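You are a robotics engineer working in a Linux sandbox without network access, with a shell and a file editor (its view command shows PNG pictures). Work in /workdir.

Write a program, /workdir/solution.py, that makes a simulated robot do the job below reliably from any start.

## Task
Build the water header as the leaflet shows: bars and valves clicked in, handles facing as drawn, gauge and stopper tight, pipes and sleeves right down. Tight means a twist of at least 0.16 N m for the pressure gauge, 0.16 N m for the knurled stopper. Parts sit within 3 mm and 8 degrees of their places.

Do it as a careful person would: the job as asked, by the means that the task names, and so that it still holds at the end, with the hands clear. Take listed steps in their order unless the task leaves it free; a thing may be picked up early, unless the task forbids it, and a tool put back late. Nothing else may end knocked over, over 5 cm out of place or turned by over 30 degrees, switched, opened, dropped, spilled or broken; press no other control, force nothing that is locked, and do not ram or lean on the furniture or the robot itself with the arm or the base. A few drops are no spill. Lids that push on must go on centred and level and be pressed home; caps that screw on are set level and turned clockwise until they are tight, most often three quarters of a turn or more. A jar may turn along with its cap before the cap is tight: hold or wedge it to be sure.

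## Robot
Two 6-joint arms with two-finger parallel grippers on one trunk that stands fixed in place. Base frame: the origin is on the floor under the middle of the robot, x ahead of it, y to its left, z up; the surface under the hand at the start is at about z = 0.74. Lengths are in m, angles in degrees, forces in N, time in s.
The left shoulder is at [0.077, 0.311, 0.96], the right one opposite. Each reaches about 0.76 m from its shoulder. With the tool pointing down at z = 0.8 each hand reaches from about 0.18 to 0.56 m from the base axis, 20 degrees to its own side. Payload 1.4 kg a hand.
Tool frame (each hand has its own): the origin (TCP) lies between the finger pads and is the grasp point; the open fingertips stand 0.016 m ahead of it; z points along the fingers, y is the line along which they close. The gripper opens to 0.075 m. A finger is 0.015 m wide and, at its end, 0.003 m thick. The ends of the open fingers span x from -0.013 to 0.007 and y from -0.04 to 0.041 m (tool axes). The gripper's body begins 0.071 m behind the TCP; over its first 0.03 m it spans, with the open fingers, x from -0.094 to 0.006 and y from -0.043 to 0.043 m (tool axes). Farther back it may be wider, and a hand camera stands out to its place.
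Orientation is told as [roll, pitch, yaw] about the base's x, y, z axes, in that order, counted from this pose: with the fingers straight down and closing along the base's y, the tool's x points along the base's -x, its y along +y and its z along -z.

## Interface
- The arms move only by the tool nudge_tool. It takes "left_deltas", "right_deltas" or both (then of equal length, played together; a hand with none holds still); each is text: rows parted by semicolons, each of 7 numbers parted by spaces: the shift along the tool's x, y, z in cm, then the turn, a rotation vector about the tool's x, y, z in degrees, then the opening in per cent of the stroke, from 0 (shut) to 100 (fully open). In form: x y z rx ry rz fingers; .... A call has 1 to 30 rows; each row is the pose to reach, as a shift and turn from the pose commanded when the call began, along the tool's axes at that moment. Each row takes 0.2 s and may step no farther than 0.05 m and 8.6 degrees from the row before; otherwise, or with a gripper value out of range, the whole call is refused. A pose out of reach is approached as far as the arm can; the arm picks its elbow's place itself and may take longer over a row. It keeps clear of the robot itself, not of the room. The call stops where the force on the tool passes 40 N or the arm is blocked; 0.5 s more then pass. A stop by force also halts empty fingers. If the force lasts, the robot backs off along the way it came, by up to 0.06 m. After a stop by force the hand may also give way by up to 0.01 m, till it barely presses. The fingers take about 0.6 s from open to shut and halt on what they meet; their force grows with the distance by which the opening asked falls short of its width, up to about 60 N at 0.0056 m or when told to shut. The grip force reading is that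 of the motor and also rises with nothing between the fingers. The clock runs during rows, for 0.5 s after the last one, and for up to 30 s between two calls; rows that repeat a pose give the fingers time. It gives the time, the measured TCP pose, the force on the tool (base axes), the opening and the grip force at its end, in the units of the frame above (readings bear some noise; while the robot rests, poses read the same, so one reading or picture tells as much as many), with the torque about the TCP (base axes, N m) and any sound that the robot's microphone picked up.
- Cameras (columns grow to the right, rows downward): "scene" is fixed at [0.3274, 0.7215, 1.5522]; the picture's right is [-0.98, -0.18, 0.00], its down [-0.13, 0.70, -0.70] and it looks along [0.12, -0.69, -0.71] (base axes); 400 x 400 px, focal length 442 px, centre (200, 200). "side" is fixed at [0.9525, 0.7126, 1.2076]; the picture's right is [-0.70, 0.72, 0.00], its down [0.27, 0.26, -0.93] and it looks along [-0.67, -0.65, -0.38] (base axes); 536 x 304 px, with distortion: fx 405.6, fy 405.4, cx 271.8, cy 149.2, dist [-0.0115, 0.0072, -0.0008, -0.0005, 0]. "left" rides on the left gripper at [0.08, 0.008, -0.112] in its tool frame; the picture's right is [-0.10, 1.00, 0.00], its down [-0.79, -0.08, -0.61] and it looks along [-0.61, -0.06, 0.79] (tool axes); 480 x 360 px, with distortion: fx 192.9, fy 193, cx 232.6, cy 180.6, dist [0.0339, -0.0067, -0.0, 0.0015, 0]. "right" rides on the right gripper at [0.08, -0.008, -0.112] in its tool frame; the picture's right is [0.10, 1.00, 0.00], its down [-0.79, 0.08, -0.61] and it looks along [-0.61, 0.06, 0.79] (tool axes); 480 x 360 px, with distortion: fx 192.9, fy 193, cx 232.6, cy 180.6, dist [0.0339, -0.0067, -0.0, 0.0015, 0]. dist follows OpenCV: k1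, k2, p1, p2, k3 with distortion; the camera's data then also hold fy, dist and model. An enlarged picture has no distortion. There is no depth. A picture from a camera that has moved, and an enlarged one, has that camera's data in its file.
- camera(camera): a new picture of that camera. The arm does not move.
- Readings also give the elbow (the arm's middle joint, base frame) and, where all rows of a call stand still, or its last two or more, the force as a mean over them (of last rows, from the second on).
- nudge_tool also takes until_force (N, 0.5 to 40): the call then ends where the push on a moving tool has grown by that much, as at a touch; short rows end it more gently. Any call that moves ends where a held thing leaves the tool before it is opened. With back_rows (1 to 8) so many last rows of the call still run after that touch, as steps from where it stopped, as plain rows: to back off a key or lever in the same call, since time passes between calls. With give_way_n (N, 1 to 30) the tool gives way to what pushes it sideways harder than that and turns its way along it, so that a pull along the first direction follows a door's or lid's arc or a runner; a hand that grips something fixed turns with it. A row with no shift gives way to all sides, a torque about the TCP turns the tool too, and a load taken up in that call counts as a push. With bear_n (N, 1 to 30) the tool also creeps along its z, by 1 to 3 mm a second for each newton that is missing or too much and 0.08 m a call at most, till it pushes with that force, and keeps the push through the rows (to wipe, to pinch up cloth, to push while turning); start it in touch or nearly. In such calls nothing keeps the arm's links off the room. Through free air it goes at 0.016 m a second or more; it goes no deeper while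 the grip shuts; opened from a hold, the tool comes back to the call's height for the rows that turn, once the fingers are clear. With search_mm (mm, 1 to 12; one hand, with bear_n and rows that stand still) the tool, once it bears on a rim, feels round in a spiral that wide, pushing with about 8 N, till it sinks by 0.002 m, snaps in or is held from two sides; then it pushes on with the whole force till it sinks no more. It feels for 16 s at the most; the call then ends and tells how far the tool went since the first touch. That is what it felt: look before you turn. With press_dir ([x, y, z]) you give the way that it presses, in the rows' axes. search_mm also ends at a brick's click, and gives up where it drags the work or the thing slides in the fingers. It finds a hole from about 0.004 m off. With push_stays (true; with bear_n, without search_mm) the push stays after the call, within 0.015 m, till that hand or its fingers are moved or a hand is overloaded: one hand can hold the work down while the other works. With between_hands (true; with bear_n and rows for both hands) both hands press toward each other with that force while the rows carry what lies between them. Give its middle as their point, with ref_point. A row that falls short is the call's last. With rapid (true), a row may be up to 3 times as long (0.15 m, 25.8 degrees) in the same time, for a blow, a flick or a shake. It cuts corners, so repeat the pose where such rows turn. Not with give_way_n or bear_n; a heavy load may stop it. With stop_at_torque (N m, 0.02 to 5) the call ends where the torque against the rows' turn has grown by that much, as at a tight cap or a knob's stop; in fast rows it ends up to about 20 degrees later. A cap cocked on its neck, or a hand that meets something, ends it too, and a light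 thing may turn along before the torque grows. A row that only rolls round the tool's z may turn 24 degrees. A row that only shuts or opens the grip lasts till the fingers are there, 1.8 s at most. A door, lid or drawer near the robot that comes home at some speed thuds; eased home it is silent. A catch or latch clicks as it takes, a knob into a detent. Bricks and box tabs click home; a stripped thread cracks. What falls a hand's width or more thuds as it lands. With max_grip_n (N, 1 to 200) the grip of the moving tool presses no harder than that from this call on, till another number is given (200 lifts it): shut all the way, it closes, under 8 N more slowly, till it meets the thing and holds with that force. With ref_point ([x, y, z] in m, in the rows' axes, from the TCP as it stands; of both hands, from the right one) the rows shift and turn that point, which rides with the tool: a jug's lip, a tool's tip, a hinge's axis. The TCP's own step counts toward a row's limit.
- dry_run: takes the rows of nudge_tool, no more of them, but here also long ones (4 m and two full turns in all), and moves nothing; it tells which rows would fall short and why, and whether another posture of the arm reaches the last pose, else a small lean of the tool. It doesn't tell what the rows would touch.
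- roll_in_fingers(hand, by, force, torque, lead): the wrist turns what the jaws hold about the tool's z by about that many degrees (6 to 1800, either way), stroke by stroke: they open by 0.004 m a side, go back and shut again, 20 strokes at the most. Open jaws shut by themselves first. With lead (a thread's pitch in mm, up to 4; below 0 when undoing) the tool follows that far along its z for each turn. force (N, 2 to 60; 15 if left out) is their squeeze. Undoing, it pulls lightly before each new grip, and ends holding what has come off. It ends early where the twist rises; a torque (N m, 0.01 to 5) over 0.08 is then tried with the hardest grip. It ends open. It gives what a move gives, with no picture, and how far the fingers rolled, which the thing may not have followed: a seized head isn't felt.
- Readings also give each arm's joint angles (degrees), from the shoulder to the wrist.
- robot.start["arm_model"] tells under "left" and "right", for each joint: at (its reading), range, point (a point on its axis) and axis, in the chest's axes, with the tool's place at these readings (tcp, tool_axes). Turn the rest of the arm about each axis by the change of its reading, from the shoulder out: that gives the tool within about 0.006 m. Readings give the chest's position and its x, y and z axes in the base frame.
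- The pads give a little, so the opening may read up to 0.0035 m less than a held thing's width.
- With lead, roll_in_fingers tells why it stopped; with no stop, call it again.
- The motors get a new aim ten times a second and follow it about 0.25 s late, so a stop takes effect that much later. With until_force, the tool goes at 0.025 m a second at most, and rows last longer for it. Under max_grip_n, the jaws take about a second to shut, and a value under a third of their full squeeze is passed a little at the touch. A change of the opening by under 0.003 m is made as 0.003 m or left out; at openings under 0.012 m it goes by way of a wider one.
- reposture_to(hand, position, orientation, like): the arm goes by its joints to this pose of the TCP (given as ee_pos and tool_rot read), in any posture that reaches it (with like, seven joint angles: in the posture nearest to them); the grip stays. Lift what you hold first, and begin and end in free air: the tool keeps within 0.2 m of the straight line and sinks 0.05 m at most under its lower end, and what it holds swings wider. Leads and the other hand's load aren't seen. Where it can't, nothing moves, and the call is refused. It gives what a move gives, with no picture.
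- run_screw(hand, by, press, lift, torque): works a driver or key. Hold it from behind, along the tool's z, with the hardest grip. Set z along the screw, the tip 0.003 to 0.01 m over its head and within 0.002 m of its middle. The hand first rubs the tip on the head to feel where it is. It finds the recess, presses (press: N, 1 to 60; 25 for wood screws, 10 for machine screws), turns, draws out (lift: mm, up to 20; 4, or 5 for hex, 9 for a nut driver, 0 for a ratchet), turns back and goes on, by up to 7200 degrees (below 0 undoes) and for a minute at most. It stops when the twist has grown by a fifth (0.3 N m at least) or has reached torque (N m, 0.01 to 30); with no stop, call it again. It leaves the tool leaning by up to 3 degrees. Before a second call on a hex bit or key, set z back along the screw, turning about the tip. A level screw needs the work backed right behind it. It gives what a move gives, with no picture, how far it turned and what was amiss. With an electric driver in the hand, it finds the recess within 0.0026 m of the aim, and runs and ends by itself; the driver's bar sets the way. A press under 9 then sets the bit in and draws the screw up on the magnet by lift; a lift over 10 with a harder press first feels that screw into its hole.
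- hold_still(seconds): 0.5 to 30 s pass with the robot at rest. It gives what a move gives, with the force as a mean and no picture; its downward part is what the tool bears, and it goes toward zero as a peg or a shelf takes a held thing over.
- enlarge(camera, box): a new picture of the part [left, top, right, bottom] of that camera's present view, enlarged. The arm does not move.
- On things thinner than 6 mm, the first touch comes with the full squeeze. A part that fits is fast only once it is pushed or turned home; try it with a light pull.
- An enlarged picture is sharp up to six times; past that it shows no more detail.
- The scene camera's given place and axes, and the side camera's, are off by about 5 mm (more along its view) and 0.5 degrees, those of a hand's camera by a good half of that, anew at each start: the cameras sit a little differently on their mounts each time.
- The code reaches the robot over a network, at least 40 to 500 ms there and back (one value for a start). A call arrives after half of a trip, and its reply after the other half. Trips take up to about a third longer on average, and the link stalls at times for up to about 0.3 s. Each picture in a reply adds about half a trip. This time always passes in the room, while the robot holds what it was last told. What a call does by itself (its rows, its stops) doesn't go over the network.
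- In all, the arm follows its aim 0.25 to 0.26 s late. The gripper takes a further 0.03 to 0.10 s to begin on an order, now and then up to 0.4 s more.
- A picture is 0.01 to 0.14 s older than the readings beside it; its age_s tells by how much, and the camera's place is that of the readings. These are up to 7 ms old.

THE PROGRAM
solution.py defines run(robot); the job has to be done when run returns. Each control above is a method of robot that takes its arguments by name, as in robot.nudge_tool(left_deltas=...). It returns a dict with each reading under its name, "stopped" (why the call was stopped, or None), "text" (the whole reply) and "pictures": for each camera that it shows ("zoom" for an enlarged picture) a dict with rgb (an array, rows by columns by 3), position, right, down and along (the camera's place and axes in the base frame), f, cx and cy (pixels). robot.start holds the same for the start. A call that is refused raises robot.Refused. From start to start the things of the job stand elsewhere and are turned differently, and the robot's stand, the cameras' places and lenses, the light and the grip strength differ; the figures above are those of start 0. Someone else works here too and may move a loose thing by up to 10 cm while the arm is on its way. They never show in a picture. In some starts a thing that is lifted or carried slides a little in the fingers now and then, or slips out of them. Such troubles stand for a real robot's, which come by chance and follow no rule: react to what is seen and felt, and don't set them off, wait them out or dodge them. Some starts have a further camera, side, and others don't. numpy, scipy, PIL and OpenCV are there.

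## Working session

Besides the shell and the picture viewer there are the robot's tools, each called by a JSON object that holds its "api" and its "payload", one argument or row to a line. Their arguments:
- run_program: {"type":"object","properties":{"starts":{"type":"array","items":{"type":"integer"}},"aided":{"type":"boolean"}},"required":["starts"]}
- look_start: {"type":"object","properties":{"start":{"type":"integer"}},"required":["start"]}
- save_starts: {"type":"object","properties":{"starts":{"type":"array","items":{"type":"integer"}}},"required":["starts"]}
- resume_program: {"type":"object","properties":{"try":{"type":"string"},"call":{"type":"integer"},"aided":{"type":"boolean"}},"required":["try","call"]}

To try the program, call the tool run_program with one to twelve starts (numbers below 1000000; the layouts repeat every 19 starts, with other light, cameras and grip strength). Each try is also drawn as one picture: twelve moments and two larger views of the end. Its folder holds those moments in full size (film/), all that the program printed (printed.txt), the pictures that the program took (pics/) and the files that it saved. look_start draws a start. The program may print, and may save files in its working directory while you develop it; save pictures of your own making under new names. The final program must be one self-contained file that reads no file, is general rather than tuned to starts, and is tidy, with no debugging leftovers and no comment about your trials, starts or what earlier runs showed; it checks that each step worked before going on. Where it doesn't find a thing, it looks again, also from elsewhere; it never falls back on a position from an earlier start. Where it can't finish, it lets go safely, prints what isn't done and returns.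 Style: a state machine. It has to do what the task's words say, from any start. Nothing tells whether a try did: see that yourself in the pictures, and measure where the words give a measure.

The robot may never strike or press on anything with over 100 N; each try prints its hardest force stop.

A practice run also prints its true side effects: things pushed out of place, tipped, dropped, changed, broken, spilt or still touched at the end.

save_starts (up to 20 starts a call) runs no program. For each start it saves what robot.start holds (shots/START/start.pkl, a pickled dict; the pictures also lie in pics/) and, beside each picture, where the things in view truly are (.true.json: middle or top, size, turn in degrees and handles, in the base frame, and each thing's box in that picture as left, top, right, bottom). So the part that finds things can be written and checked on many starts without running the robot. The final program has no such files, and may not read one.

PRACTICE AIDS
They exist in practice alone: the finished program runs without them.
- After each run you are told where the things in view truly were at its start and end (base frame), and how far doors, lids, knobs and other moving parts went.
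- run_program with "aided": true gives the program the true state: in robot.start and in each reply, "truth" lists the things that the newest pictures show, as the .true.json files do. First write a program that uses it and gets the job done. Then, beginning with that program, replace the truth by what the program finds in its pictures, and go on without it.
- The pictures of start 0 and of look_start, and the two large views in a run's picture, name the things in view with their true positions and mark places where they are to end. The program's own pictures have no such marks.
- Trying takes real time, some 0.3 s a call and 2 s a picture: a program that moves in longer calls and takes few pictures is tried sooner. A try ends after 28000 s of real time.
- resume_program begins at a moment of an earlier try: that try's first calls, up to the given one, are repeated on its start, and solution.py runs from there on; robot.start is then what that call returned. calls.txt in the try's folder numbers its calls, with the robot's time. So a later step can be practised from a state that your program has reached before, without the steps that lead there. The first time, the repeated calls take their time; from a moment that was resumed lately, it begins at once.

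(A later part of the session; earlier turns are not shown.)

```bash
cd /workdir && cat src/30_vision.py src/40_plan.py
```

```text
# ---------------------------------------------------------------- pictures

def colour_features(rgb):
    """Redness, blueness and brightness on log scales."""
    logs = np.log(np.maximum(rgb, 0) + np.float32(8))
    return np.stack([logs[..., 0] - logs[..., 1], logs[..., 2] - logs[..., 1], logs.mean(-1)], -1)


class View:
    """A picture without distortion, and the pose of the camera on its mount."""

    def __init__(self, picture, mount=None):
        self.f, self.centre = picture["f"], np.array([picture["cx"], picture["cy"]]) - 0.5
        self.rgb = np.asarray(picture["rgb"], np.float32)
        self.size = np.array(self.rgb.shape[1::-1])
        if "dist" in picture:
            lens, ideal = (np.array([[self.f, 0, self.centre[0]], [0, fy, self.centre[1]], [0, 0, 1]])
                           for fy in (picture["fy"], self.f))
            maps = cv2.initUndistortRectifyMap(lens, np.array(picture["dist"], float), None, ideal,
                                               tuple(self.size), cv2.CV_32FC1)
            self.rgb = cv2.remap(self.rgb, *maps, cv2.INTER_CUBIC, borderMode=cv2.BORDER_REPLICATE)
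        self.frame = pose(picture["position"], nearest_turn(np.c_[picture["right"], picture["down"], picture["along"]]))
        self.mount, self.tint, self.blurred, self.hidden = mount, np.zeros(3), {}, None

    @property
    def eye(self):
        return self.frame[:3, 3]

    def project(self, points):
        local = (points - self.eye) @ self.frame[:3, :3]
        depth = np.maximum(local[..., 2], 1e-4)
        return local[..., :2] * (self.f / depth)[..., None] + self.centre, depth

    def rays(self, pixels):
        flat = (pixels - self.centre) / self.f
        return unit(np.concatenate([flat, np.ones_like(flat[..., :1])], -1)) @ self.frame[:3, :3].T

    def holds(self, pixels, margin=3):
        return ((pixels > margin) & (pixels < self.size - 1 - margin)).all(-1)

    def shows(self, pixels):
        """Whether pixels lie in the picture and aren't hidden by the robot."""
        columns, rows = np.clip(pixels, 0, self.size - 1).astype(int).T
        return self.holds(pixels) & ~self.hidden[rows, columns]

    def sight(self, body):
        """How well a still shows a body: the part of it that is in the picture, times its scale there."""
        pixels, depth = self.project(carry(body.frame, body.shape.swatches[0]))
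        return self.shows(pixels).mean() * self.f / norm(body.middle - self.eye)

    def mask(self, solids, margin):
        """The pixels that are covered by the hulls of some sets of points."""
        mask = np.zeros(self.size[::-1], np.uint8)
        for points in solids:
            pixels, depth = self.project(points)
            if (depth > 0.01).sum() > 2:
                hull = cv2.convexHull(np.clip(pixels[depth > 0.01], -5000, 5000).round().astype(np.int32))
                cv2.fillConvexPoly(mask, hull, 1)
        return cv2.dilate(mask, np.ones((2 * margin + 1,) * 2, np.uint8)) > 0

    def still(self):
        """A copy that no longer rides on the arm."""
        still = copy(self)
        still.mount = None
        return still

    def box_round(self, points):
        """A box of the picture's proportions that holds some points, or None if they aren't in view."""
        pixels = self.project(np.asarray(points))[0]
        if not self.holds(pixels.mean(0), 10):
            return None
        low, high = pixels.min(0) - 8, pixels.max(0) + 8
        half = self.size / 2 * np.clip(((high - low) / self.size).max(), 1 / 5, 0.7)
        middle = np.clip((low + high) / 2, half + 1, self.size - half - 1)
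        return [int(n) for n in np.r_[middle - half, middle + half]]

    def sample(self, pixels, blur):
        blur = round(2 * blur) / 2 + 0.2
        if blur not in self.blurred:
            self.blurred[blur] = cv2.GaussianBlur(self.rgb, (0, 0), blur)
        return cv2.remap(self.blurred[blur], pixels.astype(np.float32), None, cv2.INTER_LINEAR,
                         borderMode=cv2.BORDER_REPLICATE)

    def adapt(self, tint):
        """Takes the bench's hue as known, and its brightness from the wood in this picture."""
        colours = colour_features(self.rgb[::6, ::6]).reshape(-1, 3)
        wooden = norm(colours[:, :2] - tint[:2]) < 0.07
        self.tint = np.r_[tint[:2], np.median(np.r_[colours[wooden, 2] - 0.05, [tint[2]] * 150])]

    def likeness(self, rgb):
        """For each colour, its row in the table LIKENESS."""
        cells = (colour_features(rgb) - self.tint - COLOUR_LOW) / COLOUR_STEP + 0.5
        return np.ravel_multi_index(tuple(np.moveaxis(cells.astype(int), -1, 0)), COLOUR_CELLS, mode="clip")


def nearest_turn(matrix):
    u, _, v = np.linalg.svd(matrix)
    return u @ v


class Outline:
    """The edges that a scene should show in a view, and the evidence across each of them."""

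    STEPS = 14

    def __init__(self, view, scene, wanted):
        self.view, self.scene = view, scene
        rows = [np.zeros((0, 8))]
        pixels, depth = view.project(scene.centre)
        shown = view.holds(pixels, -(2 * view.f * scene.reach / depth)[:, None])
        for i in np.nonzero(shown & (scene.crisp > 0) & wanted[scene.owner])[0]:
            rows.append(self.candidates(i))
        rows = np.vstack(rows)
        pixels, depth = view.project(rows[:, :3])
        along = (view.project(rows[:, :3] + 1e-4 * rows[:, 3:6])[0] - pixels) * (depth / view.f / 1e-4)[:, None]
        keep = view.holds(pixels, 4) & (depth > 0.04) & (norm(along) > 0.3)
        if view.mount is None:
            keep &= view.shows(pixels)
        rows, pixels, depth, along = rows[keep], pixels[keep], depth[keep], along[keep]
        solid, scale = rows[:, 6].astype(int), view.f / depth
        across = unit(along) @ [[0, 1], [-1, 0]]
        side = np.maximum(1.0, 0.6 * MM * scale)
        one, two = (scene.cast(view.eye, view.rays(pixels + s * side[:, None] * across)) for s in (-1, 1))
        front = norm(rows[:, :3] - view.eye) - 2 * MM - 3 * side / scale
        keep = (one[1] == solid) | (two[1] == solid)
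        for hit in (one, two):
            keep &= (hit[1] == solid) | (hit[0] > front)
        step = abs(one[0] - two[0]) > 4 * MM + 6 * side / scale
        keep &= (one[2] != two[2]) | step | ((one[3] * two[3]).sum(1) < 0.7)
        self.points, self.pixels, self.across = rows[keep, :3], pixels[keep], across[keep]
        self.solid, self.scale, self.owner = solid[keep], scale[keep], scene.owner[solid[keep]]
        self.materials = np.c_[one[2], two[2]][keep]
        self.own = np.c_[one[1] == solid, two[1] == solid][keep]
        plain = (self.materials[:, 0] == self.materials[:, 1]) & (scene.bore[self.solid] == 0)
        self.length = (rows[:, 7] * np.minimum(norm(along), 1))[keep] * scene.crisp[self.solid]
        self.length *= np.where(plain, 0.35, 1)
        slope = ((self.pixels - view.centre) * self.across).sum(1) / view.f
        self.pull = (np.c_[self.across, -slope] * self.scale[:, None]) @ view.frame[:3, :3].T

    def candidates(self, i):
        """Rows of point, direction, solid and length for the edges of a solid that face the camera."""
        solid, frame = self.scene.solids[i], self.scene.frame[i]
        eye = (self.view.eye - frame[:3, 3]) @ frame[:3, :3]
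        stride = int(np.clip(max(3.5 * norm(eye) / self.view.f, solid.reach / 25) / MM, 2, 9))
        edges = solid.edges[stride // 2::stride]
        sight = eye - edges[:, :3]
        edges = edges[((sight * edges[:, 6:9]).sum(1) > 0) | ((sight * edges[:, 9:]).sum(1) > 0), :6]
        if 0 < solid.radius < norm(eye[:2]):
            count = int(2 * solid.half[2] / (stride * MM))
            levels = np.outer((np.arange(count) - (count - 1) / 2) * stride * MM, Z)
            for sign in (-1, 1):
                angle = np.arctan2(eye[1], eye[0]) + sign * np.arccos(solid.radius / norm(eye[:2]))
                line = levels + solid.radius * np.array([np.cos(angle), np.sin(angle), 0])
                edges = np.vstack([edges, np.c_[line, np.tile(Z, (count, 1))]])
        return np.c_[carry(frame, edges[:, :3]), edges[:, 3:] @ frame[:3, :3].T,
                     np.tile([i, stride * MM], (len(edges), 1))]

    def measure(self, reach):
        """Looks for edges up to reach (pixels, for each point) to both sides."""
        view, n = self.view, self.STEPS
        self.step = np.clip(reach / (n - 4), np.maximum(0.6, 0.2 * MM * self.scale), None)
        self.evidence = self.offsets = np.zeros((len(self.points), 2 * n - 5))
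        if not len(self.points):
            return
        line = self.pixels[:, None] + (np.arange(-n, n + 1) * self.step[:, None])[..., None] * self.across[:, None]
        aside = (self.across @ [[0, 1], [-1, 0]] * np.maximum(1.2, 0.6 * MM * self.scale)[:, None])[:, None]
        lanes = [view.sample(line + s * aside, 0.45 * np.median(self.step) + 0.2) for s in (-1, 0, 1)]
        colours = sum(lanes) / 3
        level = colours[:, 1:-1].mean(-1) + 25
        slope = norm(colours[:, 2:] - colours[:, :-2])
        drift = norm(lanes[2] - lanes[0])[:, 1:-1] * (self.step[:, None] / norm(aside))
        left, middle, right = slope[:, 1:-3], slope[:, 2:-2], slope[:, 3:-1]
        contrast = (np.maximum(slope - 1.2 * drift, 0) / level)[:, 2:-2]
        peak = (middle >= left) & (middle > right)
        cells = view.likeness(colours)
        before, after = cells[:, :-6], cells[:, 6:]
        first, second = self.materials[:, :1], self.materials[:, 1:]
        floor = np.where(self.own, 0.15, 0.5)
        fits = (np.maximum(LIKENESS[before, first], floor[:, :1]) * np.maximum(LIKENESS[after, second], floor[:, 1:]))
        spills = np.maximum(LIKENESS[after, first] - LIKENESS[after, second],
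                            LIKENESS[before, second] - LIKENESS[before, first])
        self.evidence = peak * contrast ** 2 / (contrast ** 2 + 0.07 ** 2) * fits * (1 - 0.7 * np.clip(spills, 0, 1))
        fine = np.clip((left - right) / (2 * (left - 2 * middle + right) - 1e-6), -0.5, 0.5)
        self.offsets = (np.arange(3 - n, n - 2) + fine) * self.step[:, None]

    def match(self, shift, width):
        """For edges shifted by so many pixels: where their evidence lies, and how much there is."""
        weights = self.evidence * np.exp(-0.5 * ((self.offsets - shift[:, None]) / width[:, None]) ** 2)
        sharp = weights ** 2
        best = weights.max(1, initial=0)
        return (sharp * self.offsets).sum(1) / (sharp.sum(1) + 1e-12), best * 1.25 / (best + 0.25)

    def profile(self, width):
        """Evidence as a function of the shift in steps, widened for a coarse search."""
        n = self.evidence.shape[1]
        kernel = np.exp(-0.5 * ((np.arange(-2, n + 2)[:, None] - np.arange(n)) / width) ** 2)
        kernel[[0, -1]] = 0
        return (self.evidence[:, None] * kernel).max(2, initial=0) * self.length[:, None]


class Fit:
    """Moves the camera mounts and the bodies, as far as their covariances allow, onto the edges seen."""

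    def __init__(self, views, bodies, wanted=None):
        self.views, self.bodies = views, bodies
        self.wanted = np.array([wanted is None or b in wanted for b in bodies])
        nodes = [v.mount for v in views] + [b for b, w in zip(bodies, self.wanted) if w and self.in_sight(b)]
        self.nodes = [n for n in dict.fromkeys(nodes) if n is not None and n.cov is not None]
        self.slots = {n: slice(6 * i, 6 * i + 6) for i, n in enumerate(self.nodes)}
        self.prior = np.zeros((6 * len(self.nodes),) * 2)
        for node, slot in self.slots.items():
            self.prior[slot, slot] = np.linalg.inv(node.cov)
        self.moved = np.zeros(len(self.prior))
        self.cov = np.linalg.inv(self.prior)

    def in_sight(self, body):
        for view in self.views:
            pixel, depth = view.project(body.middle)
            if view.holds(pixel, -1.5 * view.f * body.shape.size / depth):
                return True
        return False

    def run(self, searches=1, rounds=2):
        for i in range(searches):
            self.observe(self.cov * 0.2 ** i, 2.6)
            self.apply(self.settle(self.search(0.45 ** i), (1.6, 1.2)))
        for i in range(rounds):
            self.observe(self.cov, 0)
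            self.apply(self.settle(0 * self.moved, (3, 2, 1.5, 1.5) if i == 0 else (2, 1.5, 1.3)))
        return self

    def commit(self):
        """Keeps what was learnt as the bodies' new covariances."""
        for node, slot in self.slots.items():
            node.cov = self.posterior[slot, slot] + 0.02 * (node.cov - self.posterior[slot, slot])
        return self

    def observe(self, cov, sigmas):
        scene = Scene(self.bodies)
        self.outlines = [Outline(view, scene, self.wanted) for view in self.views]
        self.slopes = [self.slope(outline) for outline in self.outlines]
        for outline, slope in zip(self.outlines, self.slopes):
            outline.measure(sigmas * np.sqrt(np.maximum((slope @ cov * slope).sum(1), 0)))

    def slope(self, outline):
        """How far each edge point moves across itself for each twist of each node."""
        out = np.zeros((len(outline.points), len(self.moved)))
        for node, slot in self.slots.items():
            rides = np.array([b is node or b.holder is node for b in self.bodies], float)
            sign = (rides - (outline.view.mount is node))[outline.owner]
            rows = np.nonzero(sign)[0]
            pull = outline.pull[rows] * sign[rows, None]
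            out[rows, slot] = np.c_[pull, np.cross(outline.points[rows] - node.middle, pull)]
        return out

    def search(self, spread):
        """A random search, node by node, for the twists with the most evidence."""
        slope = np.vstack([s / o.step[:, None] for s, o in zip(self.slopes, self.outlines)]).astype(np.float32)
        profiles = [np.vstack([o.profile(width) for o in self.outlines]) for width in (2.0, 1.0)]
        twist, last = 0 * self.moved, profiles[0].shape[1] - 1
        for node, slot in self.slots.items():
            rows = np.nonzero(slope[:, slot].any(1))[0]
            stride = 1 + len(rows) // 500
            rows = rows[::stride]
            base = slope[rows] @ twist + last / 2 + 0.5
            root, best = np.linalg.cholesky(node.cov) * spread, np.zeros((1, 6))
            for size, count, profile in ((1.1, 700, 0), (0.4, 300, 0), (0.2, 200, 1), (0.1, 200, 1)):
                tries = np.vstack([best, best[RNG.integers(len(best), size=count)]
                                   + size * RNG.normal(size=(count, 6)) @ root.T])
                cells = np.clip(base + tries.astype(np.float32) @ slope[rows, slot].T, 0, last).astype(int)
                gain = profiles[profile][rows, cells].sum(1) * stride / (4 * MM)
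                total = tries + self.moved[slot]
                best = tries[np.argsort(0.3 * (total @ self.prior[slot, slot] * total).sum(1) - gain)[:8]]
            twist[slot] = best[0]
        return twist

    def settle(self, twist, widths):
        for width in widths:
            matrix, vector = self.prior.copy(), -self.prior @ self.moved
            found, length = np.zeros((2, len(self.bodies)))
            for outline, slope in zip(self.outlines, self.slopes):
                offset, share = outline.match(slope @ twist, width * outline.step + 0.15 * MM * outline.scale)
                noise = (0.4 * outline.step) ** 2 + 0.3 ** 2 + (0.2 * MM * outline.scale) ** 2
                outline.offset, outline.share = offset, share
                outline.weight = share * outline.length / (8 * MM) / noise
                matrix += slope.T * outline.weight @ slope
                vector += slope.T @ (outline.weight * offset)
                found += np.bincount(outline.owner, share * outline.length, len(found))
                length += np.bincount(outline.owner, outline.length, len(found))
            twist = np.linalg.solve(matrix, vector)
        self.posterior = np.linalg.inv(matrix)
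        for i in np.nonzero(self.wanted)[0]:
            self.bodies[i].seen, self.bodies[i].support = length[i], found[i] / (length[i] + 1e-9)
        return twist

    def apply(self, twist):
        self.moved += twist
        for node, slot in reversed(self.slots.items()):
            motion = twist_about(twist[slot], node.middle)
            riders = [b for b in self.bodies if b.holder is node] + [v for v in self.views if v.mount is node]
            for thing in [node] + riders:
                thing.frame = motion @ thing.frame


# ---------------------------------------------------------------- ways

def clearances(arm, frames, opening, scene, load=None):
    """For each tool frame, the least room between the arm and the scene (30 mm at most)."""
    out = [np.zeros(0)]
    for start in range(0, len(frames), 200):
        points, radii = arm.probes(frames[start:start + 200], opening, load)
        wide = radii > 10 * MM
        out.append(np.minimum((scene.distance(points[:, wide], 0.075) - radii[wide]).min(1),
                              (scene.distance(points[:, ~wide], 0.034) - radii[~wide]).min(1)))
    return np.minimum(np.concatenate(out), 0.03)


class Router:
    """Finds a path of joint readings that keeps an arm and its load clear of a scene."""

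    ROOM = 22 * MM

    def __init__(self, arm, scene):
        self.arm, self.scene, self.load = arm, scene, arm.load()
        self.opening = max(arm.width, arm.opening)

    def room(self, path):
        return clearances(self.arm, self.arm.model.frame(path), self.opening, self.scene, self.load)

    def raised(self, q, height):
        """The highest of a few poses straight above q that is within reach."""
        frames = shifted(self.arm.model.frame(q), np.outer([1, 0.7, 0.4], height * Z))
        return next((p for p in self.arm.model.joints(frames) if slack(p) > 2 * DEG), q)

    def leg(self, a, b):
        frames = tool_frame(self.arm.hand, np.linspace(a, b, 9))
        steps = difference(frames[1:], frames[:-1])
        length = np.maximum(norm(steps[:, :3]), 0.3 * norm(steps[:, 3:])).sum()
        return np.linspace(a, b, int(length / 0.011) + 2)[1:]

    def candidates(self, start, goal):
        yield []
        for first, second in ((0.04, 0.04), (0.09, 0.04), (0.04, 0.09), (0.1, 0.1), (0.17, 0.17)):
            yield [self.raised(start, first), self.raised(goal, second)]
        for i in range(40):
            ends = [self.raised(q, RNG.uniform(0.02, 0.12)) for q in (start, goal)]
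            middle = np.mean(ends, 0) - np.array([0, 15, 0, 0, 0, 0]) * DEG + RNG.normal(size=6) * (8 + i / 2) * DEG
            if slack(middle) > 3 * DEG:
                yield [ends[0], middle, ends[1]]

    def route(self, start, goal):
        ends = self.room(np.array([start, goal]))
        best, least = None, 12 * MM
        for stops in self.candidates(start, goal):
            stops = [start] + stops + [goal]
            path = np.vstack([self.leg(a, b) for a, b in zip(stops, stops[1:])])
            index = np.arange(len(path))
            needed = np.minimum(self.ROOM, np.minimum(ends[0] + 2 * MM * index, ends[1] + 2 * MM * index[::-1]) - MM)
            room = self.room(path)
            lack = (needed - room).max()
            if lack < least and (room > np.minimum(needed, 8 * MM) - 2 * MM).all():
                best, least = self.thinned(path, room), lack
            if least <= 0:
                break
        return best

    @staticmethod
    def thinned(path, room):
        """Fewer, longer rows where there is room; short ones near things and at the end."""
        chosen = [len(path) - 1]
        while chosen[-1] > 0:
            near = room[max(chosen[-1] - 6, 0):chosen[-1] + 4].min()
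            chosen.append(max(chosen[-1] - int(np.clip(near / (7 * MM), 1, min(4, len(chosen)))), 0))
        return path[chosen[::-1]]
```

```bash
cd /workdir && cat src/42_kinds.py
```

```text
# ---------------------------------------------------------------- the parts and how they are held

BACK_OFF, LIFT = 35 * MM, 40 * MM
SPINS = pose(axes=turn(np.outer(np.arange(24) * 15 * DEG, Z)))


@dataclass
class Fitting:
    """How a part goes into its seat.

    depth: from the mouth to home; play: how far it may be off at the mouth;
    levers: how much its turns about x, y and z count toward that; pushes: the forces to try.
    """
    depth: float
    play: float
    levers: tuple
    pushes: tuple = ()
    threaded: bool = False


@dataclass
class Kind:
    """A kind of part.

    holds: the places to grip, as rows of y, z, width, opening and depth in the fingers (mm), and a cost;
    they are round, but those at z = 0 are the top and the bottom of a bar;
    lean: how far from upright it may be let go and still right itself.
    """
    shape: Shape
    count: int
    weight: float
    squeeze: float
    holds: tuple
    lean: float
    fitting: Fitting

    @cached_property
    def grips(self):
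        """Tool frames in the part's frame that touch it with the pads alone, with their widths, openings and costs."""
        scene, found = Scene([Body("", self.shape, pose())]), []
        tilts = np.arange(-125, 126, 5) if self.shape.round else np.r_[-120:20:10, 20:60:5, 60:121:10]
        spins = SPINS[:1] if self.shape.round else SPINS
        flats = pose(axes=turn(np.outer([-1, 1], np.pi / 2 * Y)))[:, None] @ SPINS[6::12]
        for y, z, width, opening, depth, cost in np.array(self.holds) * [MM, MM, MM, MM, MM, 1]:
            frames = leaning(0 * Z, 0.0, tilts * DEG) @ pose([4 * MM - depth / 4, 0, -depth])
            frames = shifted((spins if z else flats).reshape(-1, 1, 4, 4) @ frames, [0, y, z]).reshape(-1, 4, 4)
            shut, ajar, wide = (scene.distance(carry(frames, hand_probes(gap)[:, :3])).min(1)
                                for gap in (width + MM, width + 8 * MM, opening))
            costs = cost + np.clip(1 - np.minimum(ajar, wide) / (3 * MM), 0, 1)
            keep = np.minimum(shut, wide) > 0
            found.append((frames[keep], np.full(keep.sum(), width), np.full(keep.sum(), opening), costs[keep]))
        return tuple(map(np.concatenate, zip(*found)))

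    @cached_property
    def twins(self):
        """The frames, told in the part's own, in which it fills the same room; upside down ones come last."""
        if self.shape.reversible:
            return np.concatenate([SPINS, turned(SPINS, np.pi * Y, self.shape.middle)])
        return SPINS if self.shape.round else SPINS[:1]


CLIP = Fitting(18.5 * MM, 0.8 * MM, (0.02, 0.012, 0.09), (14, 22, 28, 34, 40))
THREAD = Fitting(10.3 * MM, 0.5 * MM, (0.015, 0.015, 0.002), threaded=True)
PORT = Fitting(13 * MM, 0.5 * MM, (0.012, 0.012, 0.008), (10, 18, 24, 30, 36))
BARB = Fitting(19.4 * MM, 0.6 * MM, (0.012, 0.012, 0.002), (8, 14, 20, 26, 32))
SLIDE = Fitting(80 * MM, 0.28 * MM, (0.005, 0.005, 0.002))
COLD_HOLDS = ((-15, 25, 23.2, 39, 9, 0), (35, 25, 23.2, 39, 9, 0.7), (10, 0, 26.9, 43, 14, 0.5), (-45, 0, 26.9, 43, 9, 2))
HOT_HOLDS = ((10, 25, 23.2, 39, 9, 0), (60, 25, 23.2, 39, 9, 3), (-20, 0, 26.9, 43, 9, 0.5))
VALVE_HOLDS = ((0, 41, 23.6, 39, 3, 0), (0, 43, 23.6, 39, 9, 0.5), (0, 60, 11.2, 27, 9, 1.5), (0, 58, 11.2, 22, 12, 3),
               (0, 5, 14, 27, 11.5, 2), (0, 45, 23.6, 35, 12, 3))
PIPE_HOLDS = ((0, 40, 15.6, 32, 0, 0), (0, 62, 15.6, 32, 3, 0.3), (0, 62, 15.6, 27, 12, 2.5))
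GAUGE_HOLDS = ((0, 32, 46.6, 62, 4, 0), (0, 33, 46.6, 62, 9, 0.5))
STOPPER_HOLDS = ((0, 24, 27.4, 43, 6, 0), (0, 24, 27.4, 43, 10, 0.5), (0, 22.5, 27.4, 39, 12, 2.5))
SLEEVE_HOLDS = ((0, 12, 18.6, 34, 10, 0), (0, 9, 18.6, 34, 11.5, 0.5), (0, 8, 18.6, 29, 12.5, 2.5))
KINDS = {"cold bar": Kind(BARS[BLUE], 1, 4.4, 200, COLD_HOLDS, 20 * DEG, CLIP),
         "hot bar": Kind(BARS[RED], 1, 3.5, 200, HOT_HOLDS, 20 * DEG, CLIP),
         "blue pipe": Kind(PIPES[BLUE], 3, 0.1, 40, PIPE_HOLDS, 0, BARB),
         "red pipe": Kind(PIPES[RED], 2, 0.1, 40, PIPE_HOLDS, 0, BARB),
         "blue valve": Kind(VALVES[BLUE], 3, 0.8, 200, VALVE_HOLDS, 0, PORT),
         "red valve": Kind(VALVES[RED], 2, 0.8, 200, VALVE_HOLDS, 0, PORT),
         "gauge": Kind(GAUGE, 1, 0.8, 30, GAUGE_HOLDS, 0, THREAD),
         "stopper": Kind(STOPPER, 1, 0.5, 30, STOPPER_HOLDS, 0, THREAD),
         "sleeve": Kind(SLEEVE, 5, 0.1, 25, SLEEVE_HOLDS, 22 * DEG, SLIDE)}


class Seat:
    """A place for a part, on the board or on the part in another seat; stage is its step in the leaflet."""

    def __init__(self, name, stage, base, place):
        self.name, self.stage, self.base, self.place = name, stage, base, pose(np.array(place) * MM)
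        self.fitting, self.part, self.done = KINDS[name].fitting, None, False
        self.failures = 0

    @property
    def carrier(self):
        return self.base.part if isinstance(self.base, Seat) else self.base

    @property
    def ready(self):
        return not isinstance(self.base, Seat) or self.base.done

    @property
    def home(self):
        return self.carrier.frame @ self.place

    def sunk(self, depth):
        """The frame of a part that has gone so far into the mouth."""
        return self.home @ pose((self.fitting.depth - depth) * Z)

    def depth(self, part):
        return -carry(inverse(self.sunk(0)), part.frame[:3, 3])[2]

    def aside(self, part):
        return norm(carry(inverse(self.home), part.frame[:3, 3])[:2])


def leaflet(board):
    """The seats in the order of the leaflet's steps; within a step the rear row comes first."""
    seats = []
    for colour, bar, plug, hue in ((RED, "hot bar", "stopper", "red"), (BLUE, "cold bar", "gauge", "blue")):
        clips = Seat(bar, 1, board, (BAR_ROW[colour], 0, BAR_SEAT[colour] + 13.5))
        seats += [clips, Seat(plug, 2, clips, (0, 30 - BAR_HALF[colour], 18.5))]
        for y in port_places(colour):
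            port = Seat(hue + " valve", 3, clips, (0, y, 15))
            barb = Seat(hue + " pipe", 4, port, (0, 0, 48))
            seats += [port, barb, Seat("sleeve", 5, barb, (0, 0, 0))]
    return sorted(seats, key=lambda seat: seat.stage)


@dataclass
class Move:
    """An arm takes a part, thought of as being at the frame start, by a grip, and brings it to the frame end.

    stand is the frame in which the part comes to rest on the bench; it is None if the move ends in the seat.
    """
    cost: float
    arm: Arm
    part: Body
    start: np.ndarray
    grip: np.ndarray
    width: float
    opening: float
    end: np.ndarray
    stand: np.ndarray


class Spot:
    """Frames at which a part may be taken or let go, and what that costs for each arm and grip."""

    def __init__(self, planner, frames, extra=0.0, stand=None, exact=False):
        self.planner, self.frames, self.extra, self.stand = planner, frames, extra, stand
        self.assess(exact)

    def assess(self, exact):
        self.exact, self.table = exact, self.planner.costs(self.frames, exact)
        self.giving = (self.table + np.reshape(self.extra, (-1, 1))).min(0)
        self.taking = self.table[:len(self.planner.kind.twins[:len(SPINS)])].min(0)

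    def frame(self, column):
        return self.frames[(self.table[:, column] + self.extra).argmin()]


class Planner:
    """Chooses the arms, the grips and the stopovers on the bench that take a part to its seat."""

    STOPOVER = 4.0

    def __init__(self, cell, part, shunned):
        self.cell, self.part, self.kind, self.shunned = cell, part, KINDS[part.name], shunned
        self.scene = Scene([body for body in cell.things if body is not part])

    def costs(self, frames, exact):
        """For each frame of the part, the cost of each arm's grips; unless exact, only the bench is in the way."""
        grips, _, openings, costs = self.kind.grips
        table = np.full((len(frames), len(self.cell.arms), len(grips)), np.inf)
        for opening in np.unique(openings):
            rows, columns = np.nonzero((frames[:, 2, :3] @ grips[:, :3, 2].T < -0.25) & (openings == opening))
            tools, probes = frames[rows] @ grips[columns], hand_probes(opening)
            above = (tools[:, 2, :3] @ probes[:, :3].T - probes[:, 3]).min(1) + tools[:, 2, 3] - BENCH_Z
            for i, arm in enumerate(self.cell.arms):
                some = np.nonzero(above > 0)[0]
                cost = self.grip_costs(arm, tools[some], above[some], opening if exact else None)
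                table[rows[some], i, columns[some]] = cost + costs[columns[some]]
        return table.reshape(len(frames), -1)

    def grip_costs(self, arm, tools, room, opening):
        q = arm.model.joints(tools)
        free = slack(q)
        if opening:
            backed = tools @ pose(-BACK_OFF * Z)
            for frames in (backed, shifted(tools, LIFT * Z)):
                free = np.minimum(free, slack(arm.model.joints(frames)) + 2 * DEG)
            for frames, allowance in ((tools, 0), (backed, 3 * MM)):
                some = (free > 5 * DEG) & (room > 0)
                room[some] = np.minimum(room[some], clearances(arm, frames[some], opening, self.scene) - allowance)
        cost = (4 * np.clip(1 - room / (9 * MM), 0, 1) ** 2 + 4 * np.clip(1 - free / (25 * DEG), 0, 1) ** 2
                + (1 + tools[:, 2, 2]) + 0.3 * abs(q[:, 4:]).sum(1))
        for other, tool in self.shunned:
            if other is arm and len(tools):
                gaps = difference(tools, tool)
                cost += 3 * (norm(gaps[:, :3]) < 0.03) * np.clip(1 - norm(gaps[:, 3:]) / (30 * DEG), 0, 1)
        return np.where((free > 5 * DEG) & (room > 0), cost, np.inf)

    def stations(self, posture, leans):
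        """Free places on the bench before the board where the part can rest in a posture, and be let go with leans."""
        shape, twins, spots = self.kind.shape, self.kind.twins[:len(SPINS)], []
        axes = np.concatenate([pose(axes=posture) @ twins @ pose(axes=turn(lean * Y)) for lean in leans])
        axes = shifted(axes, np.outer(-carry(axes, shape.hull)[..., 2].min(1), Z))
        extra = np.repeat(1.0 * np.array(leans, bool), len(twins))
        for place in self.cell.front_places():
            for spin in SPINS[:1] if shape.round and posture[2, 2] > 0.9 else SPINS[::2]:
                frames = shifted(spin @ axes, place)
                points = carry(frames[0], shape.skin(8 * MM)) * [1, 1, 0] + (BENCH_Z + 0.02) * Z
                if within(points, self.cell.region()).all() and self.scene.distance(points).min() > 0.019:
                    spots.append(Spot(self, frames, extra, frames[0]))
        return spots

    def stopovers(self):
        """The stations for the part when upright and, if it is lying, when it lies as it does."""
        lean, postures = self.kind.lean, self.kind.shape.postures
        present = postures[(postures[:, 2] @ self.part.frame[2, :3]).argmax()]
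        return (self.stations(np.eye(3), (0, lean, -lean) if lean else (0,))
                + (self.stations(present, (0,)) if present[2, 2] < 0.9 else []))

    def goal(self, seat):
        """The spot at which the hand leaves the part in its seat; steady, upright hands push best."""
        frame = seat.home if seat.fitting.pushes or seat.fitting.threaded else seat.sunk(8 * MM)
        spot = Spot(self, frame @ self.kind.twins[:len(SPINS)], exact=True)
        if seat.fitting.threaded:
            spot.table = np.mean([np.roll(spot.table, i, 0) for i in range(4)], 0)
        spot.table = 2 * spot.table
        spot.giving = spot.table.min(0)
        return spot

    def move(self, seat):
        """The first move on the cheapest way to a seat, or to the bench if there is none; None if there is no way."""
        start = Spot(self, self.part.frame @ self.kind.twins, exact=True)
        taking = start.table.min(0)
        ends = [] if seat is None else [self.goal(seat)]
        direct = min([(taking + end.giving).min() for end in ends], default=np.inf)
        spots = self.stopovers() if direct > self.STOPOVER + 3 and np.isfinite(taking).any() else []
        while True:
            cost, column, chain = self.cheapest(taking, spots, ends or spots)
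            if not np.isfinite(cost):
                return None
            if all(spot.exact for spot in chain):
                break
            for spot in chain:
                if not spot.exact:
                    spot.assess(True)
        grips, widths, openings, _ = self.kind.grips
        side, index = divmod(column, len(grips))
        return Move(cost, self.cell.arms[side], self.part, start.frame(column), grips[index], widths[index],
                    openings[index], chain[0].frame(column), chain[0].stand)

    def cheapest(self, taking, spots, ends):
        """The cost, the first grip and the spots of the cheapest way with three stopovers at most."""
        if not ends:
            return np.inf, 0, []
        table = np.array([end.giving for end in ends])
        ahead, chains = table.min(0), [[ends[i]] for i in table.argmin(0)]
        takings, givings = np.array([spot.taking for spot in spots]), np.array([spot.giving for spot in spots])
        for _ in range(3 if spots else 0):
            onward = takings + ahead
            table = givings + onward.min(1)[:, None] + self.STOPOVER
            nexts, better = onward.argmin(1), table.min(0) < ahead
            chains = [[spots[i]] + chains[nexts[i]] if gain else chain
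                      for i, gain, chain in zip(table.argmin(0), better, chains)]
            ahead = np.minimum(ahead, table.min(0))
        column = (taking + ahead).argmin()
        return (taking + ahead)[column], column, chains[column]
```

```bash
cd /workdir && cat src/45_cell.py src/50_chart.py
```

```text
# ---------------------------------------------------------------- moving and looking

class Setback(Exception):
    """A step went wrong in a way that a new attempt may mend."""


class Cell:
    """The robot's two arms, and what is known of the things round them."""

    def __init__(self, robot):
        self.robot = robot
        self.arms = [Arm(hand, robot.start) for hand in HANDS]
        self.bench = Body("bench", BENCH_TOP, pose(BENCH_Z * Z))
        self.things = [self.bench, Body("trunk", TRUNK, pose())]
        self.stopped, self.text = None, ""

    def other(self, arm):
        return self.arms[arm is self.arms[0]]

    def obstacles(self, arm, without=(), with_other=True):
        bodies = [b for b in self.things if b is not arm.held and b not in without]
        return Scene(bodies + (self.other(arm).bodies if with_other else []))

    # ---- moving

    def call(self, control, **arguments):
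        reply = getattr(self.robot, control)(**arguments)
        for arm in self.arms:
            arm.read(reply)
        self.stopped, self.text = reply["stopped"], reply["text"]

    def command(self, arm, poses, **options):
        """Plays commanded poses. After a stop the arm's aim isn't known."""
        poses = arm.paced(poses)
        for start in range(0, len(poses), 30):
            part = poses[start:start + 30]
            self.call("nudge_tool", **{arm.hand + "_deltas": arm.rows(part)}, **options)
            arm.sent = part[-1]
            if self.stopped or "out of reach" in self.text:
                arm.sent, arm.astray = arm.reading, True
                self.stopped = self.stopped or "out of reach"
                return

    def strive(self, arm, aims, **options):
        """Plays aims for the joints."""
        self.command(arm, tool_frame(arm.hand, np.clip(aims, LOWEST - 2 * DEG * np.eye(6)[2], HIGHEST)), **options)

    def follow(self, arm, path, free=True, **options):
        """Moves along a path of joint readings; free tells that nothing is touched at its end."""
        aims, start = arm.aims(path), arm.q
        self.strive(arm, np.vstack([aims, aims[-1]]), **options)
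        if free and not self.stopped:
            arm.learn_lag(aims[-1], start if len(path) < 4 else path[-4])

    def glide(self, arm, *frames, step=12 * MM, **options):
        """Moves the true hand in straight lines through frames."""
        path, last = [], arm.frame
        for frame in frames:
            gap = difference(frame, last)
            count = int(max(norm(gap[:3]), 0.2 * norm(gap[3:])) / step) + 1
            path.extend(blend(last, frame, np.arange(1, count + 1) / count))
            last = frame
        self.follow(arm, arm.model.joints(np.array(path)), **options)

    def tap(self, arm, step):
        """Moves sticking joints by small steps: a short pulse breaks each one loose."""
        def pulse(angles):
            return TAP_GAIN * (np.maximum(angles, 0) / DEG) ** 0.75 * DEG

        way, start, rest = np.sign(step), arm.q, arm.rest()
        cells = (step > 0).astype(int), np.arange(6)
        peak = rest + way * (arm.sticking[cells] + pulse(abs(step)))
        rows = [peak, rest + step]
        if step[0]:
            peak[0] = rest[0] + step[0] + way[0] * arm.sticking[cells][0]
            rows[1:1] = [np.r_[peak[0], rows[1][1:]]] * 2
        self.strive(arm, np.array(rows))
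        gone = way * (arm.q - start)
        lack = 0.4 * (pulse(abs(step)) - pulse(gone)) + 0.05 * DEG * (gone < 0.3 * abs(step))
        arm.sticking[cells] += abs(way) * np.clip(lack, -0.25 * DEG, 0.25 * DEG)
        slip = (arm.q - start) * (1 - abs(way)) * [0, 1, 1, 1, 0.5, 0.5]
        arm.lag -= np.clip(slip, -0.3 * DEG, 0.3 * DEG) * (abs(slip) > 0.1 * DEG)

    def steer(self, arm, spot, target, weights, tolerance, sinking=False, taps=8):
        """Taps until a frame that rides on the tool is at a target, or will land on it; tells if it is."""
        for left in range(taps, -1, -1):
            error, slope, _ = arm.miss(spot, target, sinking)
            if norm(error * weights) < tolerance or not left:
                return norm(error * weights) < tolerance
            self.tap(arm, arm.correction(error * weights, slope * weights, (0, 3, 4, 5) + (() if sinking else (1,))))

    def swing(self, arm, angle, force=0.0):
        """Lowers or raises the hand by the shoulder alone, which leaves the other joints stuck where they are."""
        reach = max(abs(angle) + DRAG[1], arm.sticking[int(angle > 0), 1] + 0.9 * DEG)
        aim = arm.rest() + np.sign(angle) * reach * np.eye(6)[1]
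        self.strive(arm, np.array([aim, aim]))

    def shove(self, arm, frame, force):
        """Aims the joints so far beyond a frame of the hand that its load is pushed down with a force for a moment.

        A little force aside is added where the soft wrist would else be bent too far.
        """
        q = arm.model.joints(frame)
        bends = arm.levers(q, inverse(arm.grasp)[:3, 3]) * force / STIFFNESS[:, None]
        forces = np.vstack([share * circle(24) - Z for share in np.arange(0, 0.45, 0.05)])
        strains = forces @ bends.T
        strain = strains[(np.maximum(abs(strains[:, 3:]).max(1), 7 * DEG) + DEG * norm(forces[:, :2])).argmin()]
        rest = q + arm.lag.mean(0)
        peak = rest + strain + DRAG * np.clip(strain / (2 * DEG), -1, 1)
        self.strive(arm, np.array([(rest + peak) / 2, peak, peak, peak, rest]))

    def relax(self, arm):
        self.strive(arm, np.array([arm.rest()] * 2))

    def grip(self, arm, opening, force=200):
        arm.opening = opening
        self.command(arm, [arm.sent], max_grip_n=force)

    def regain_aim(self, arm):
        """Gives the arm an absolute aim where it stands."""
        aim = arm.reading
        angles = Rotation.from_matrix(aim[:3, :3] @ DOWN).as_euler("xyz", degrees=True)
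        with suppress(self.robot.Refused):
            self.call("reposture_to", hand=arm.hand, position=aim[:3, 3].tolist(), orientation=angles.tolist())
            arm.sent, arm.astray = aim, False

    def travel(self, arm, frame):
        """Moves the hand to a frame by a way that keeps clear of everything."""
        if arm.astray:
            self.regain_aim(arm)
        path = Router(arm, self.obstacles(arm)).route(arm.q, arm.model.joints(frame))
        if path is None:
            raise Setback("no free way for the %s arm" % arm.hand)
        self.follow(arm, path)
        if self.stopped:
            raise Setback("the %s arm was stopped on its way" % arm.hand)

    def park(self, arm):
        side = np.sign(SHOULDER[arm.hand][1])
        frame = leaning(np.array([0.27, side * 0.44, 1.0]), side * 25 * DEG, 0.0)
        if norm(difference(frame, arm.frame)[:3]) > 0.04:
            self.travel(arm, frame)

    # ---- looking

    def viewpoint(self, arm, point, eyes=(), span=(0.17, 0.36), through=()):
        """A frame of the hand whose camera sees a point from another side than some eyes, through nothing but some bodies."""
        count, scene = 4000, self.obstacles(arm)
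        frames = leaning(0 * Z, RNG.uniform(-np.pi, np.pi, count), RNG.uniform(0, 88, count) * DEG)
        frames = frames @ pose(axes=turn(np.outer(RNG.normal(size=count) * 35 * DEG, Z)))
        rays = unit(np.c_[RNG.uniform(-0.35, -0.15, count), RNG.uniform(-0.3, 0.3, count), np.ones(count)])
        rays, ranges = (frames[:, :3, :3] @ rays[..., None])[..., 0], RNG.uniform(*span, count)
        frames = shifted(frames, point - rays * ranges[:, None] - carry(frames, arm.camera[:3, 3]))
        q = arm.model.joints(frames)
        costs = ranges / 0.15 + 0.3 * abs(q[:, 4:]).sum(1)
        for eye in eyes:
            costs += 3 / len(eyes) * (1 - abs(np.cross(rays, unit((point - eye) * [1, 1, 0]))[:, 2]))
        order = np.argsort(costs)
        order = order[slack(q[order]) > 8 * DEG][:200]
        screens = self.obstacles(arm, through)
        for i in order[clearances(arm, frames[order], STROKE, scene) > 0.025]:
            eye = point - rays[i] * ranges[i]
            depths = screens.cast(eye, unit(point + 6 * MM * np.vstack([np.eye(3), -np.eye(3)]) - eye))[0]
            if (depths > ranges[i] - 0.02).sum() > 4:
                return frames[i]
        return None

    def snap(self, arm, box=None):
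        if box is None:
            picture = self.robot.camera(camera=arm.hand)["pictures"][arm.hand]
        else:
            picture = self.robot.enlarge(camera=arm.hand, box=box)["pictures"]["zoom"]
        view = View(picture, arm.palm)
        if box is None:
            arm.lens = view
        view.arm, view.width, view.q = arm, arm.width, joint_angles(arm.hand, view.frame @ inverse(CAMERA[arm.hand]))
        self.recall(view)
        bodies = arm.bodies[:3] + ([arm.held] if arm.held else []) + self.other(arm).bodies
        view.hidden = view.mask([points for body in bodies for points in body.corners()], int(view.f / 45))
        return view

    @staticmethod
    def recall(view):
        """Thinks of an arm as standing where it stood for a view."""
        arm = view.arm
        arm.width = view.width
        arm.take(view.q)
        view.frame = arm.frame @ arm.camera
        view.adapt(arm.tint)

    def fit(self, views, searches=1, wanted=None):
        """Fits the hands and the things to views, and keeps what is learnt."""
        before = [(arm.palm.middle, arm.frame) for arm in self.arms]
        for arm in self.arms:
            arm.model.loosen(0.3)
            arm.palm.cov = arm.model.doubt(arm.q)
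        for view in views:
            view.frame = view.arm.frame @ view.arm.camera
        bodies = self.things + [body for arm in self.arms for body in arm.bodies]
        fit = Fit(views, bodies, self.things if wanted is None else wanted).run(searches).commit()
        for arm, (middle, frame) in zip(self.arms, before):
            if arm.palm in fit.slots:
                if arm.held:
                    arm.hold(arm.held)
                arm.model.learn(arm.q, np.r_[arm.palm.middle - middle, difference(arm.frame, frame)[3:]], arm.palm.cov)
                arm.arrange(arm.model.frame(arm.q))
        return fit

    def zoom(self, arm, points):
        """An enlarged picture of some points, or a plain one if they aren't in view."""
        lens = copy(arm.lens)
        lens.frame = arm.frame @ arm.camera
        return self.snap(arm, lens.box_round(points))

    def look(self, arm, searches=1):
        view = self.snap(arm)
        self.fit([view], searches)
        return view

    def calibrate_camera(self, arm, views):
        """Finds where the camera sits on the hand, from views of the fingers at several openings."""
        mount = Body("camera", CAMERA_BOX, CAMERA[arm.hand] @ pose(-CAMERA_BOX.middle), doubt(3, 4.5, 0.25, 0.25))
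        for searches in (2, 0):
            for view in views:
                fingers = [Body("finger", FINGERS[side], pose(side * view.width / 2 * Y)) for side in (-1, 1)]
                view.mount, view.frame = mount, mount.frame @ pose(CAMERA_BOX.middle)
                Fit([view], fingers + [Body("palm", PALM, pose())]).run(searches).commit()
                mount.cov = mount.cov * 1.5
                searches = 0
        arm.camera = view.frame
        return min(finger.support for finger in fingers)


# ---------------------------------------------------------------- charting the bench


class Chart(Cell):
    """Finds the things on the bench in the views of a survey."""

    def __init__(self, robot):
        super().__init__(robot)
        self.board = None

    def learn_tint(self, arm, views):
        """Takes the colour of the bare strip of bench before the robot."""
        strip = np.c_[RNG.uniform([0.22, -0.45], [0.36, 0.5], (900, 2)), np.full(900, BENCH_Z)]
        colours = []
        for view in views:
            pixels = view.project(strip)[0]
            columns, rows = pixels[view.shows(pixels)].astype(int).T
            colours.append(view.rgb[rows, columns])
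        arm.tint = np.median(colour_features(np.vstack(colours)), 0)
        for view in views:
            view.adapt(arm.tint)

    @contextmanager
    def recalling(self, views):
        """Thinks of the arms, for a while, as standing where they stood for some views."""
        now = [(arm, arm.q, arm.width) for arm in self.arms]
        for view in views:
            self.recall(view)
        yield
        for arm, q, arm.width in now:
            arm.take(q)

    def review(self, views, searches=1):
        for view in views:
            with self.recalling([view]):
                self.fit([view], searches)

    def trial(self, view, body):
        """How much edge a view shows of a body if the camera may shift as far as it is in doubt; nothing is kept."""
        arm, frame = view.arm, body.frame
        with self.recalling([view]):
            arm.palm.cov = arm.model.doubt(arm.q)
            Fit([view], self.things + [body] + arm.bodies, [body]).run(2)
        body.frame = frame
        return body.support ** 2 * body.seen

    def find_board(self, views):
        """Finds the board with one view of each arm; it then anchors everything else."""
        region = np.array([[0.35, -0.2], [0.7, 0.2]])
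        frames = [frame for view in views for frame in Finder([view]).hunt_flat(BOARD, region)[:2]]
        boards = [Body("board", BOARD, frame, doubt(20, 0.01, 0.01, 4)) for frame in frames]
        self.board = max(boards, key=lambda board: sum(self.trial(view, board) for view in views))
        self.things.append(self.board)
        with self.recalling(views):
            self.fit(views, 4)
        self.board.cov = None
        self.things.append(Body("rack", RACK, self.board.frame))

    def best(self, finder, name, shape, frames, cov, ground=None):
        """Fits a shape to the edges from each of some frames; gives the body that suits edges and colours best."""
        bodies = [Body(name, shape, frame, cov) for frame in frames]
        for body in bodies:
            views = sorted(finder.views, key=lambda view: -view.sight(body))[:6]
            Fit(views, self.things + [body], [body]).run(2).commit()
            self.rate(body, finder, ground)
        return max(bodies, key=lambda body: body.merit, default=None)

    def rate(self, body, finder, ground):
        """Quality tells how well a body suits the pictures; merit also counts how much of them it accounts for."""
        if body.shape.flat:
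            body.merit = body.quality = finder.score(body.frame[None], body.shape.swatches)[0][0] * body.support
        else:
            total, area = finder.cover(body, self.things)
            fault = ground.fault(body.shape, body.frame) if ground else 0
            body.quality = total / (area + 300) * body.support * max(1 - fault, 0)
            body.merit = body.quality * np.sqrt(area) * (1.15 if body.frame[2, 2] > 0.95 else 1)

    def finder(self, views):
        finder = Finder([view.still() for view in views])
        for body in self.things:
            if body.shape.crisp.any():
                finder.explain(body)
        return finder

    def region(self, low=(-9, -9), high=(9, 9)):
        """A part of the bench, given from the board's middle."""
        return self.board.frame[:2, 3] + np.clip([low, high], *BENCH_SPAN)

    def front_places(self):
        """Points on the strip of bench before the board."""
        return np.array(list(product(self.board.frame[0, 3] - [0.245, 0.2, 0.155], np.arange(-0.24, 0.25, 0.08), [BENCH_Z])))

    def find_furniture(self, views):
        """Finds the leaflet and the trays, which are turned no more than a little."""
        for name, shape, region in (("leaflet", LEAFLET, self.region((0.08, -0.25), (9, 0.25))),
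                                    ("tray", FULL_PIPE_TRAY, self.region((-0.22, 0.22), (0.15, 0.48))),
                                    ("tray", PARTS_TRAY, self.region((-0.22, -0.48), (0.15, -0.22)))):
            finder = self.finder(views)
            body = self.best(finder, name, shape, finder.hunt_flat(shape, region), doubt(8, 0.01, 0.01, 3))
            body.shape = PIPE_TRAY if shape is FULL_PIPE_TRAY else shape
            self.things.append(body)

    def missing(self, names=KINDS):
        """The names of the parts that haven't been found, one for each."""
        found = [body.name for body in self.things]
        return [name for name in names for _ in range(KINDS[name].count - found.count(name))]

    def candidates(self, finder, ground, name, region):
        """The best body of a kind at each likely place, until there are enough good ones."""
        shape, bodies = KINDS[name].shape, []
        for _, seeds in zip(range(10), finder.places(shape, region)):
            bodies.append(self.best(finder, name, shape, finder.hunt(shape, ground, seeds), doubt(2, 2, 5, 5), ground))
            good = [body for body in bodies if body.quality > 0.27]
            if len(good) and len(finder.distinct(shape, np.array([b.frame for b in good]), 9)) >= len(self.missing([name])):
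                break
        return bodies

    @staticmethod
    def settle(body, ground):
        """Stands a nearly upright part right up, and lifts a small one out of the ground."""
        shape = body.shape
        if shape.reversible and body.frame[2, 2] < 0:
            body.frame = body.frame @ KINDS[body.name].twins[-1]
        if body.frame[2, 2] > np.cos((14 if shape.reversible else 6) * DEG) and shape.size < 0.05:
            body.frame = turned(body.frame, turn_vector(turn_onto(body.frame[:3, 2], Z)), body.middle)
            body.cov = doubt(1, 0.7, 0.5, 2)
        gap = ground.gaps(shape, body.frame[None], ground.low)[0][0]
        if -5 * MM < gap < (3 * MM if shape.reversible else 0):
            body.frame = shifted(body.frame, -gap * Z)

    def find_parts(self, views, region):
        """Finds the parts that are missing: the big before the small, and the plain cases first."""
        finder, ground, names, pool = self.finder(views), Ground(self.things), list(KINDS), []
        for group, least in ((names[:2], 0.2), (names[2:4], 0.2), (names[4:], 0.17), (names, 0.13), (names, 0.09)):
            for name in dict.fromkeys(self.missing(group)):
                pool += self.candidates(finder, ground, name, region)
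            while True:
                open_ones = [body for body in pool if body.quality > least and body.name in self.missing(group)]
                if not open_ones:
                    break
                chosen = max(open_ones, key=lambda body: body.merit)
                self.settle(chosen, ground)
                self.things.append(chosen)
                finder.explain(chosen)
                pool.remove(chosen)
                for body in pool:
                    if norm(body.middle - chosen.middle) < body.shape.size + chosen.shape.size:
                        self.rate(body, finder, ground)
```

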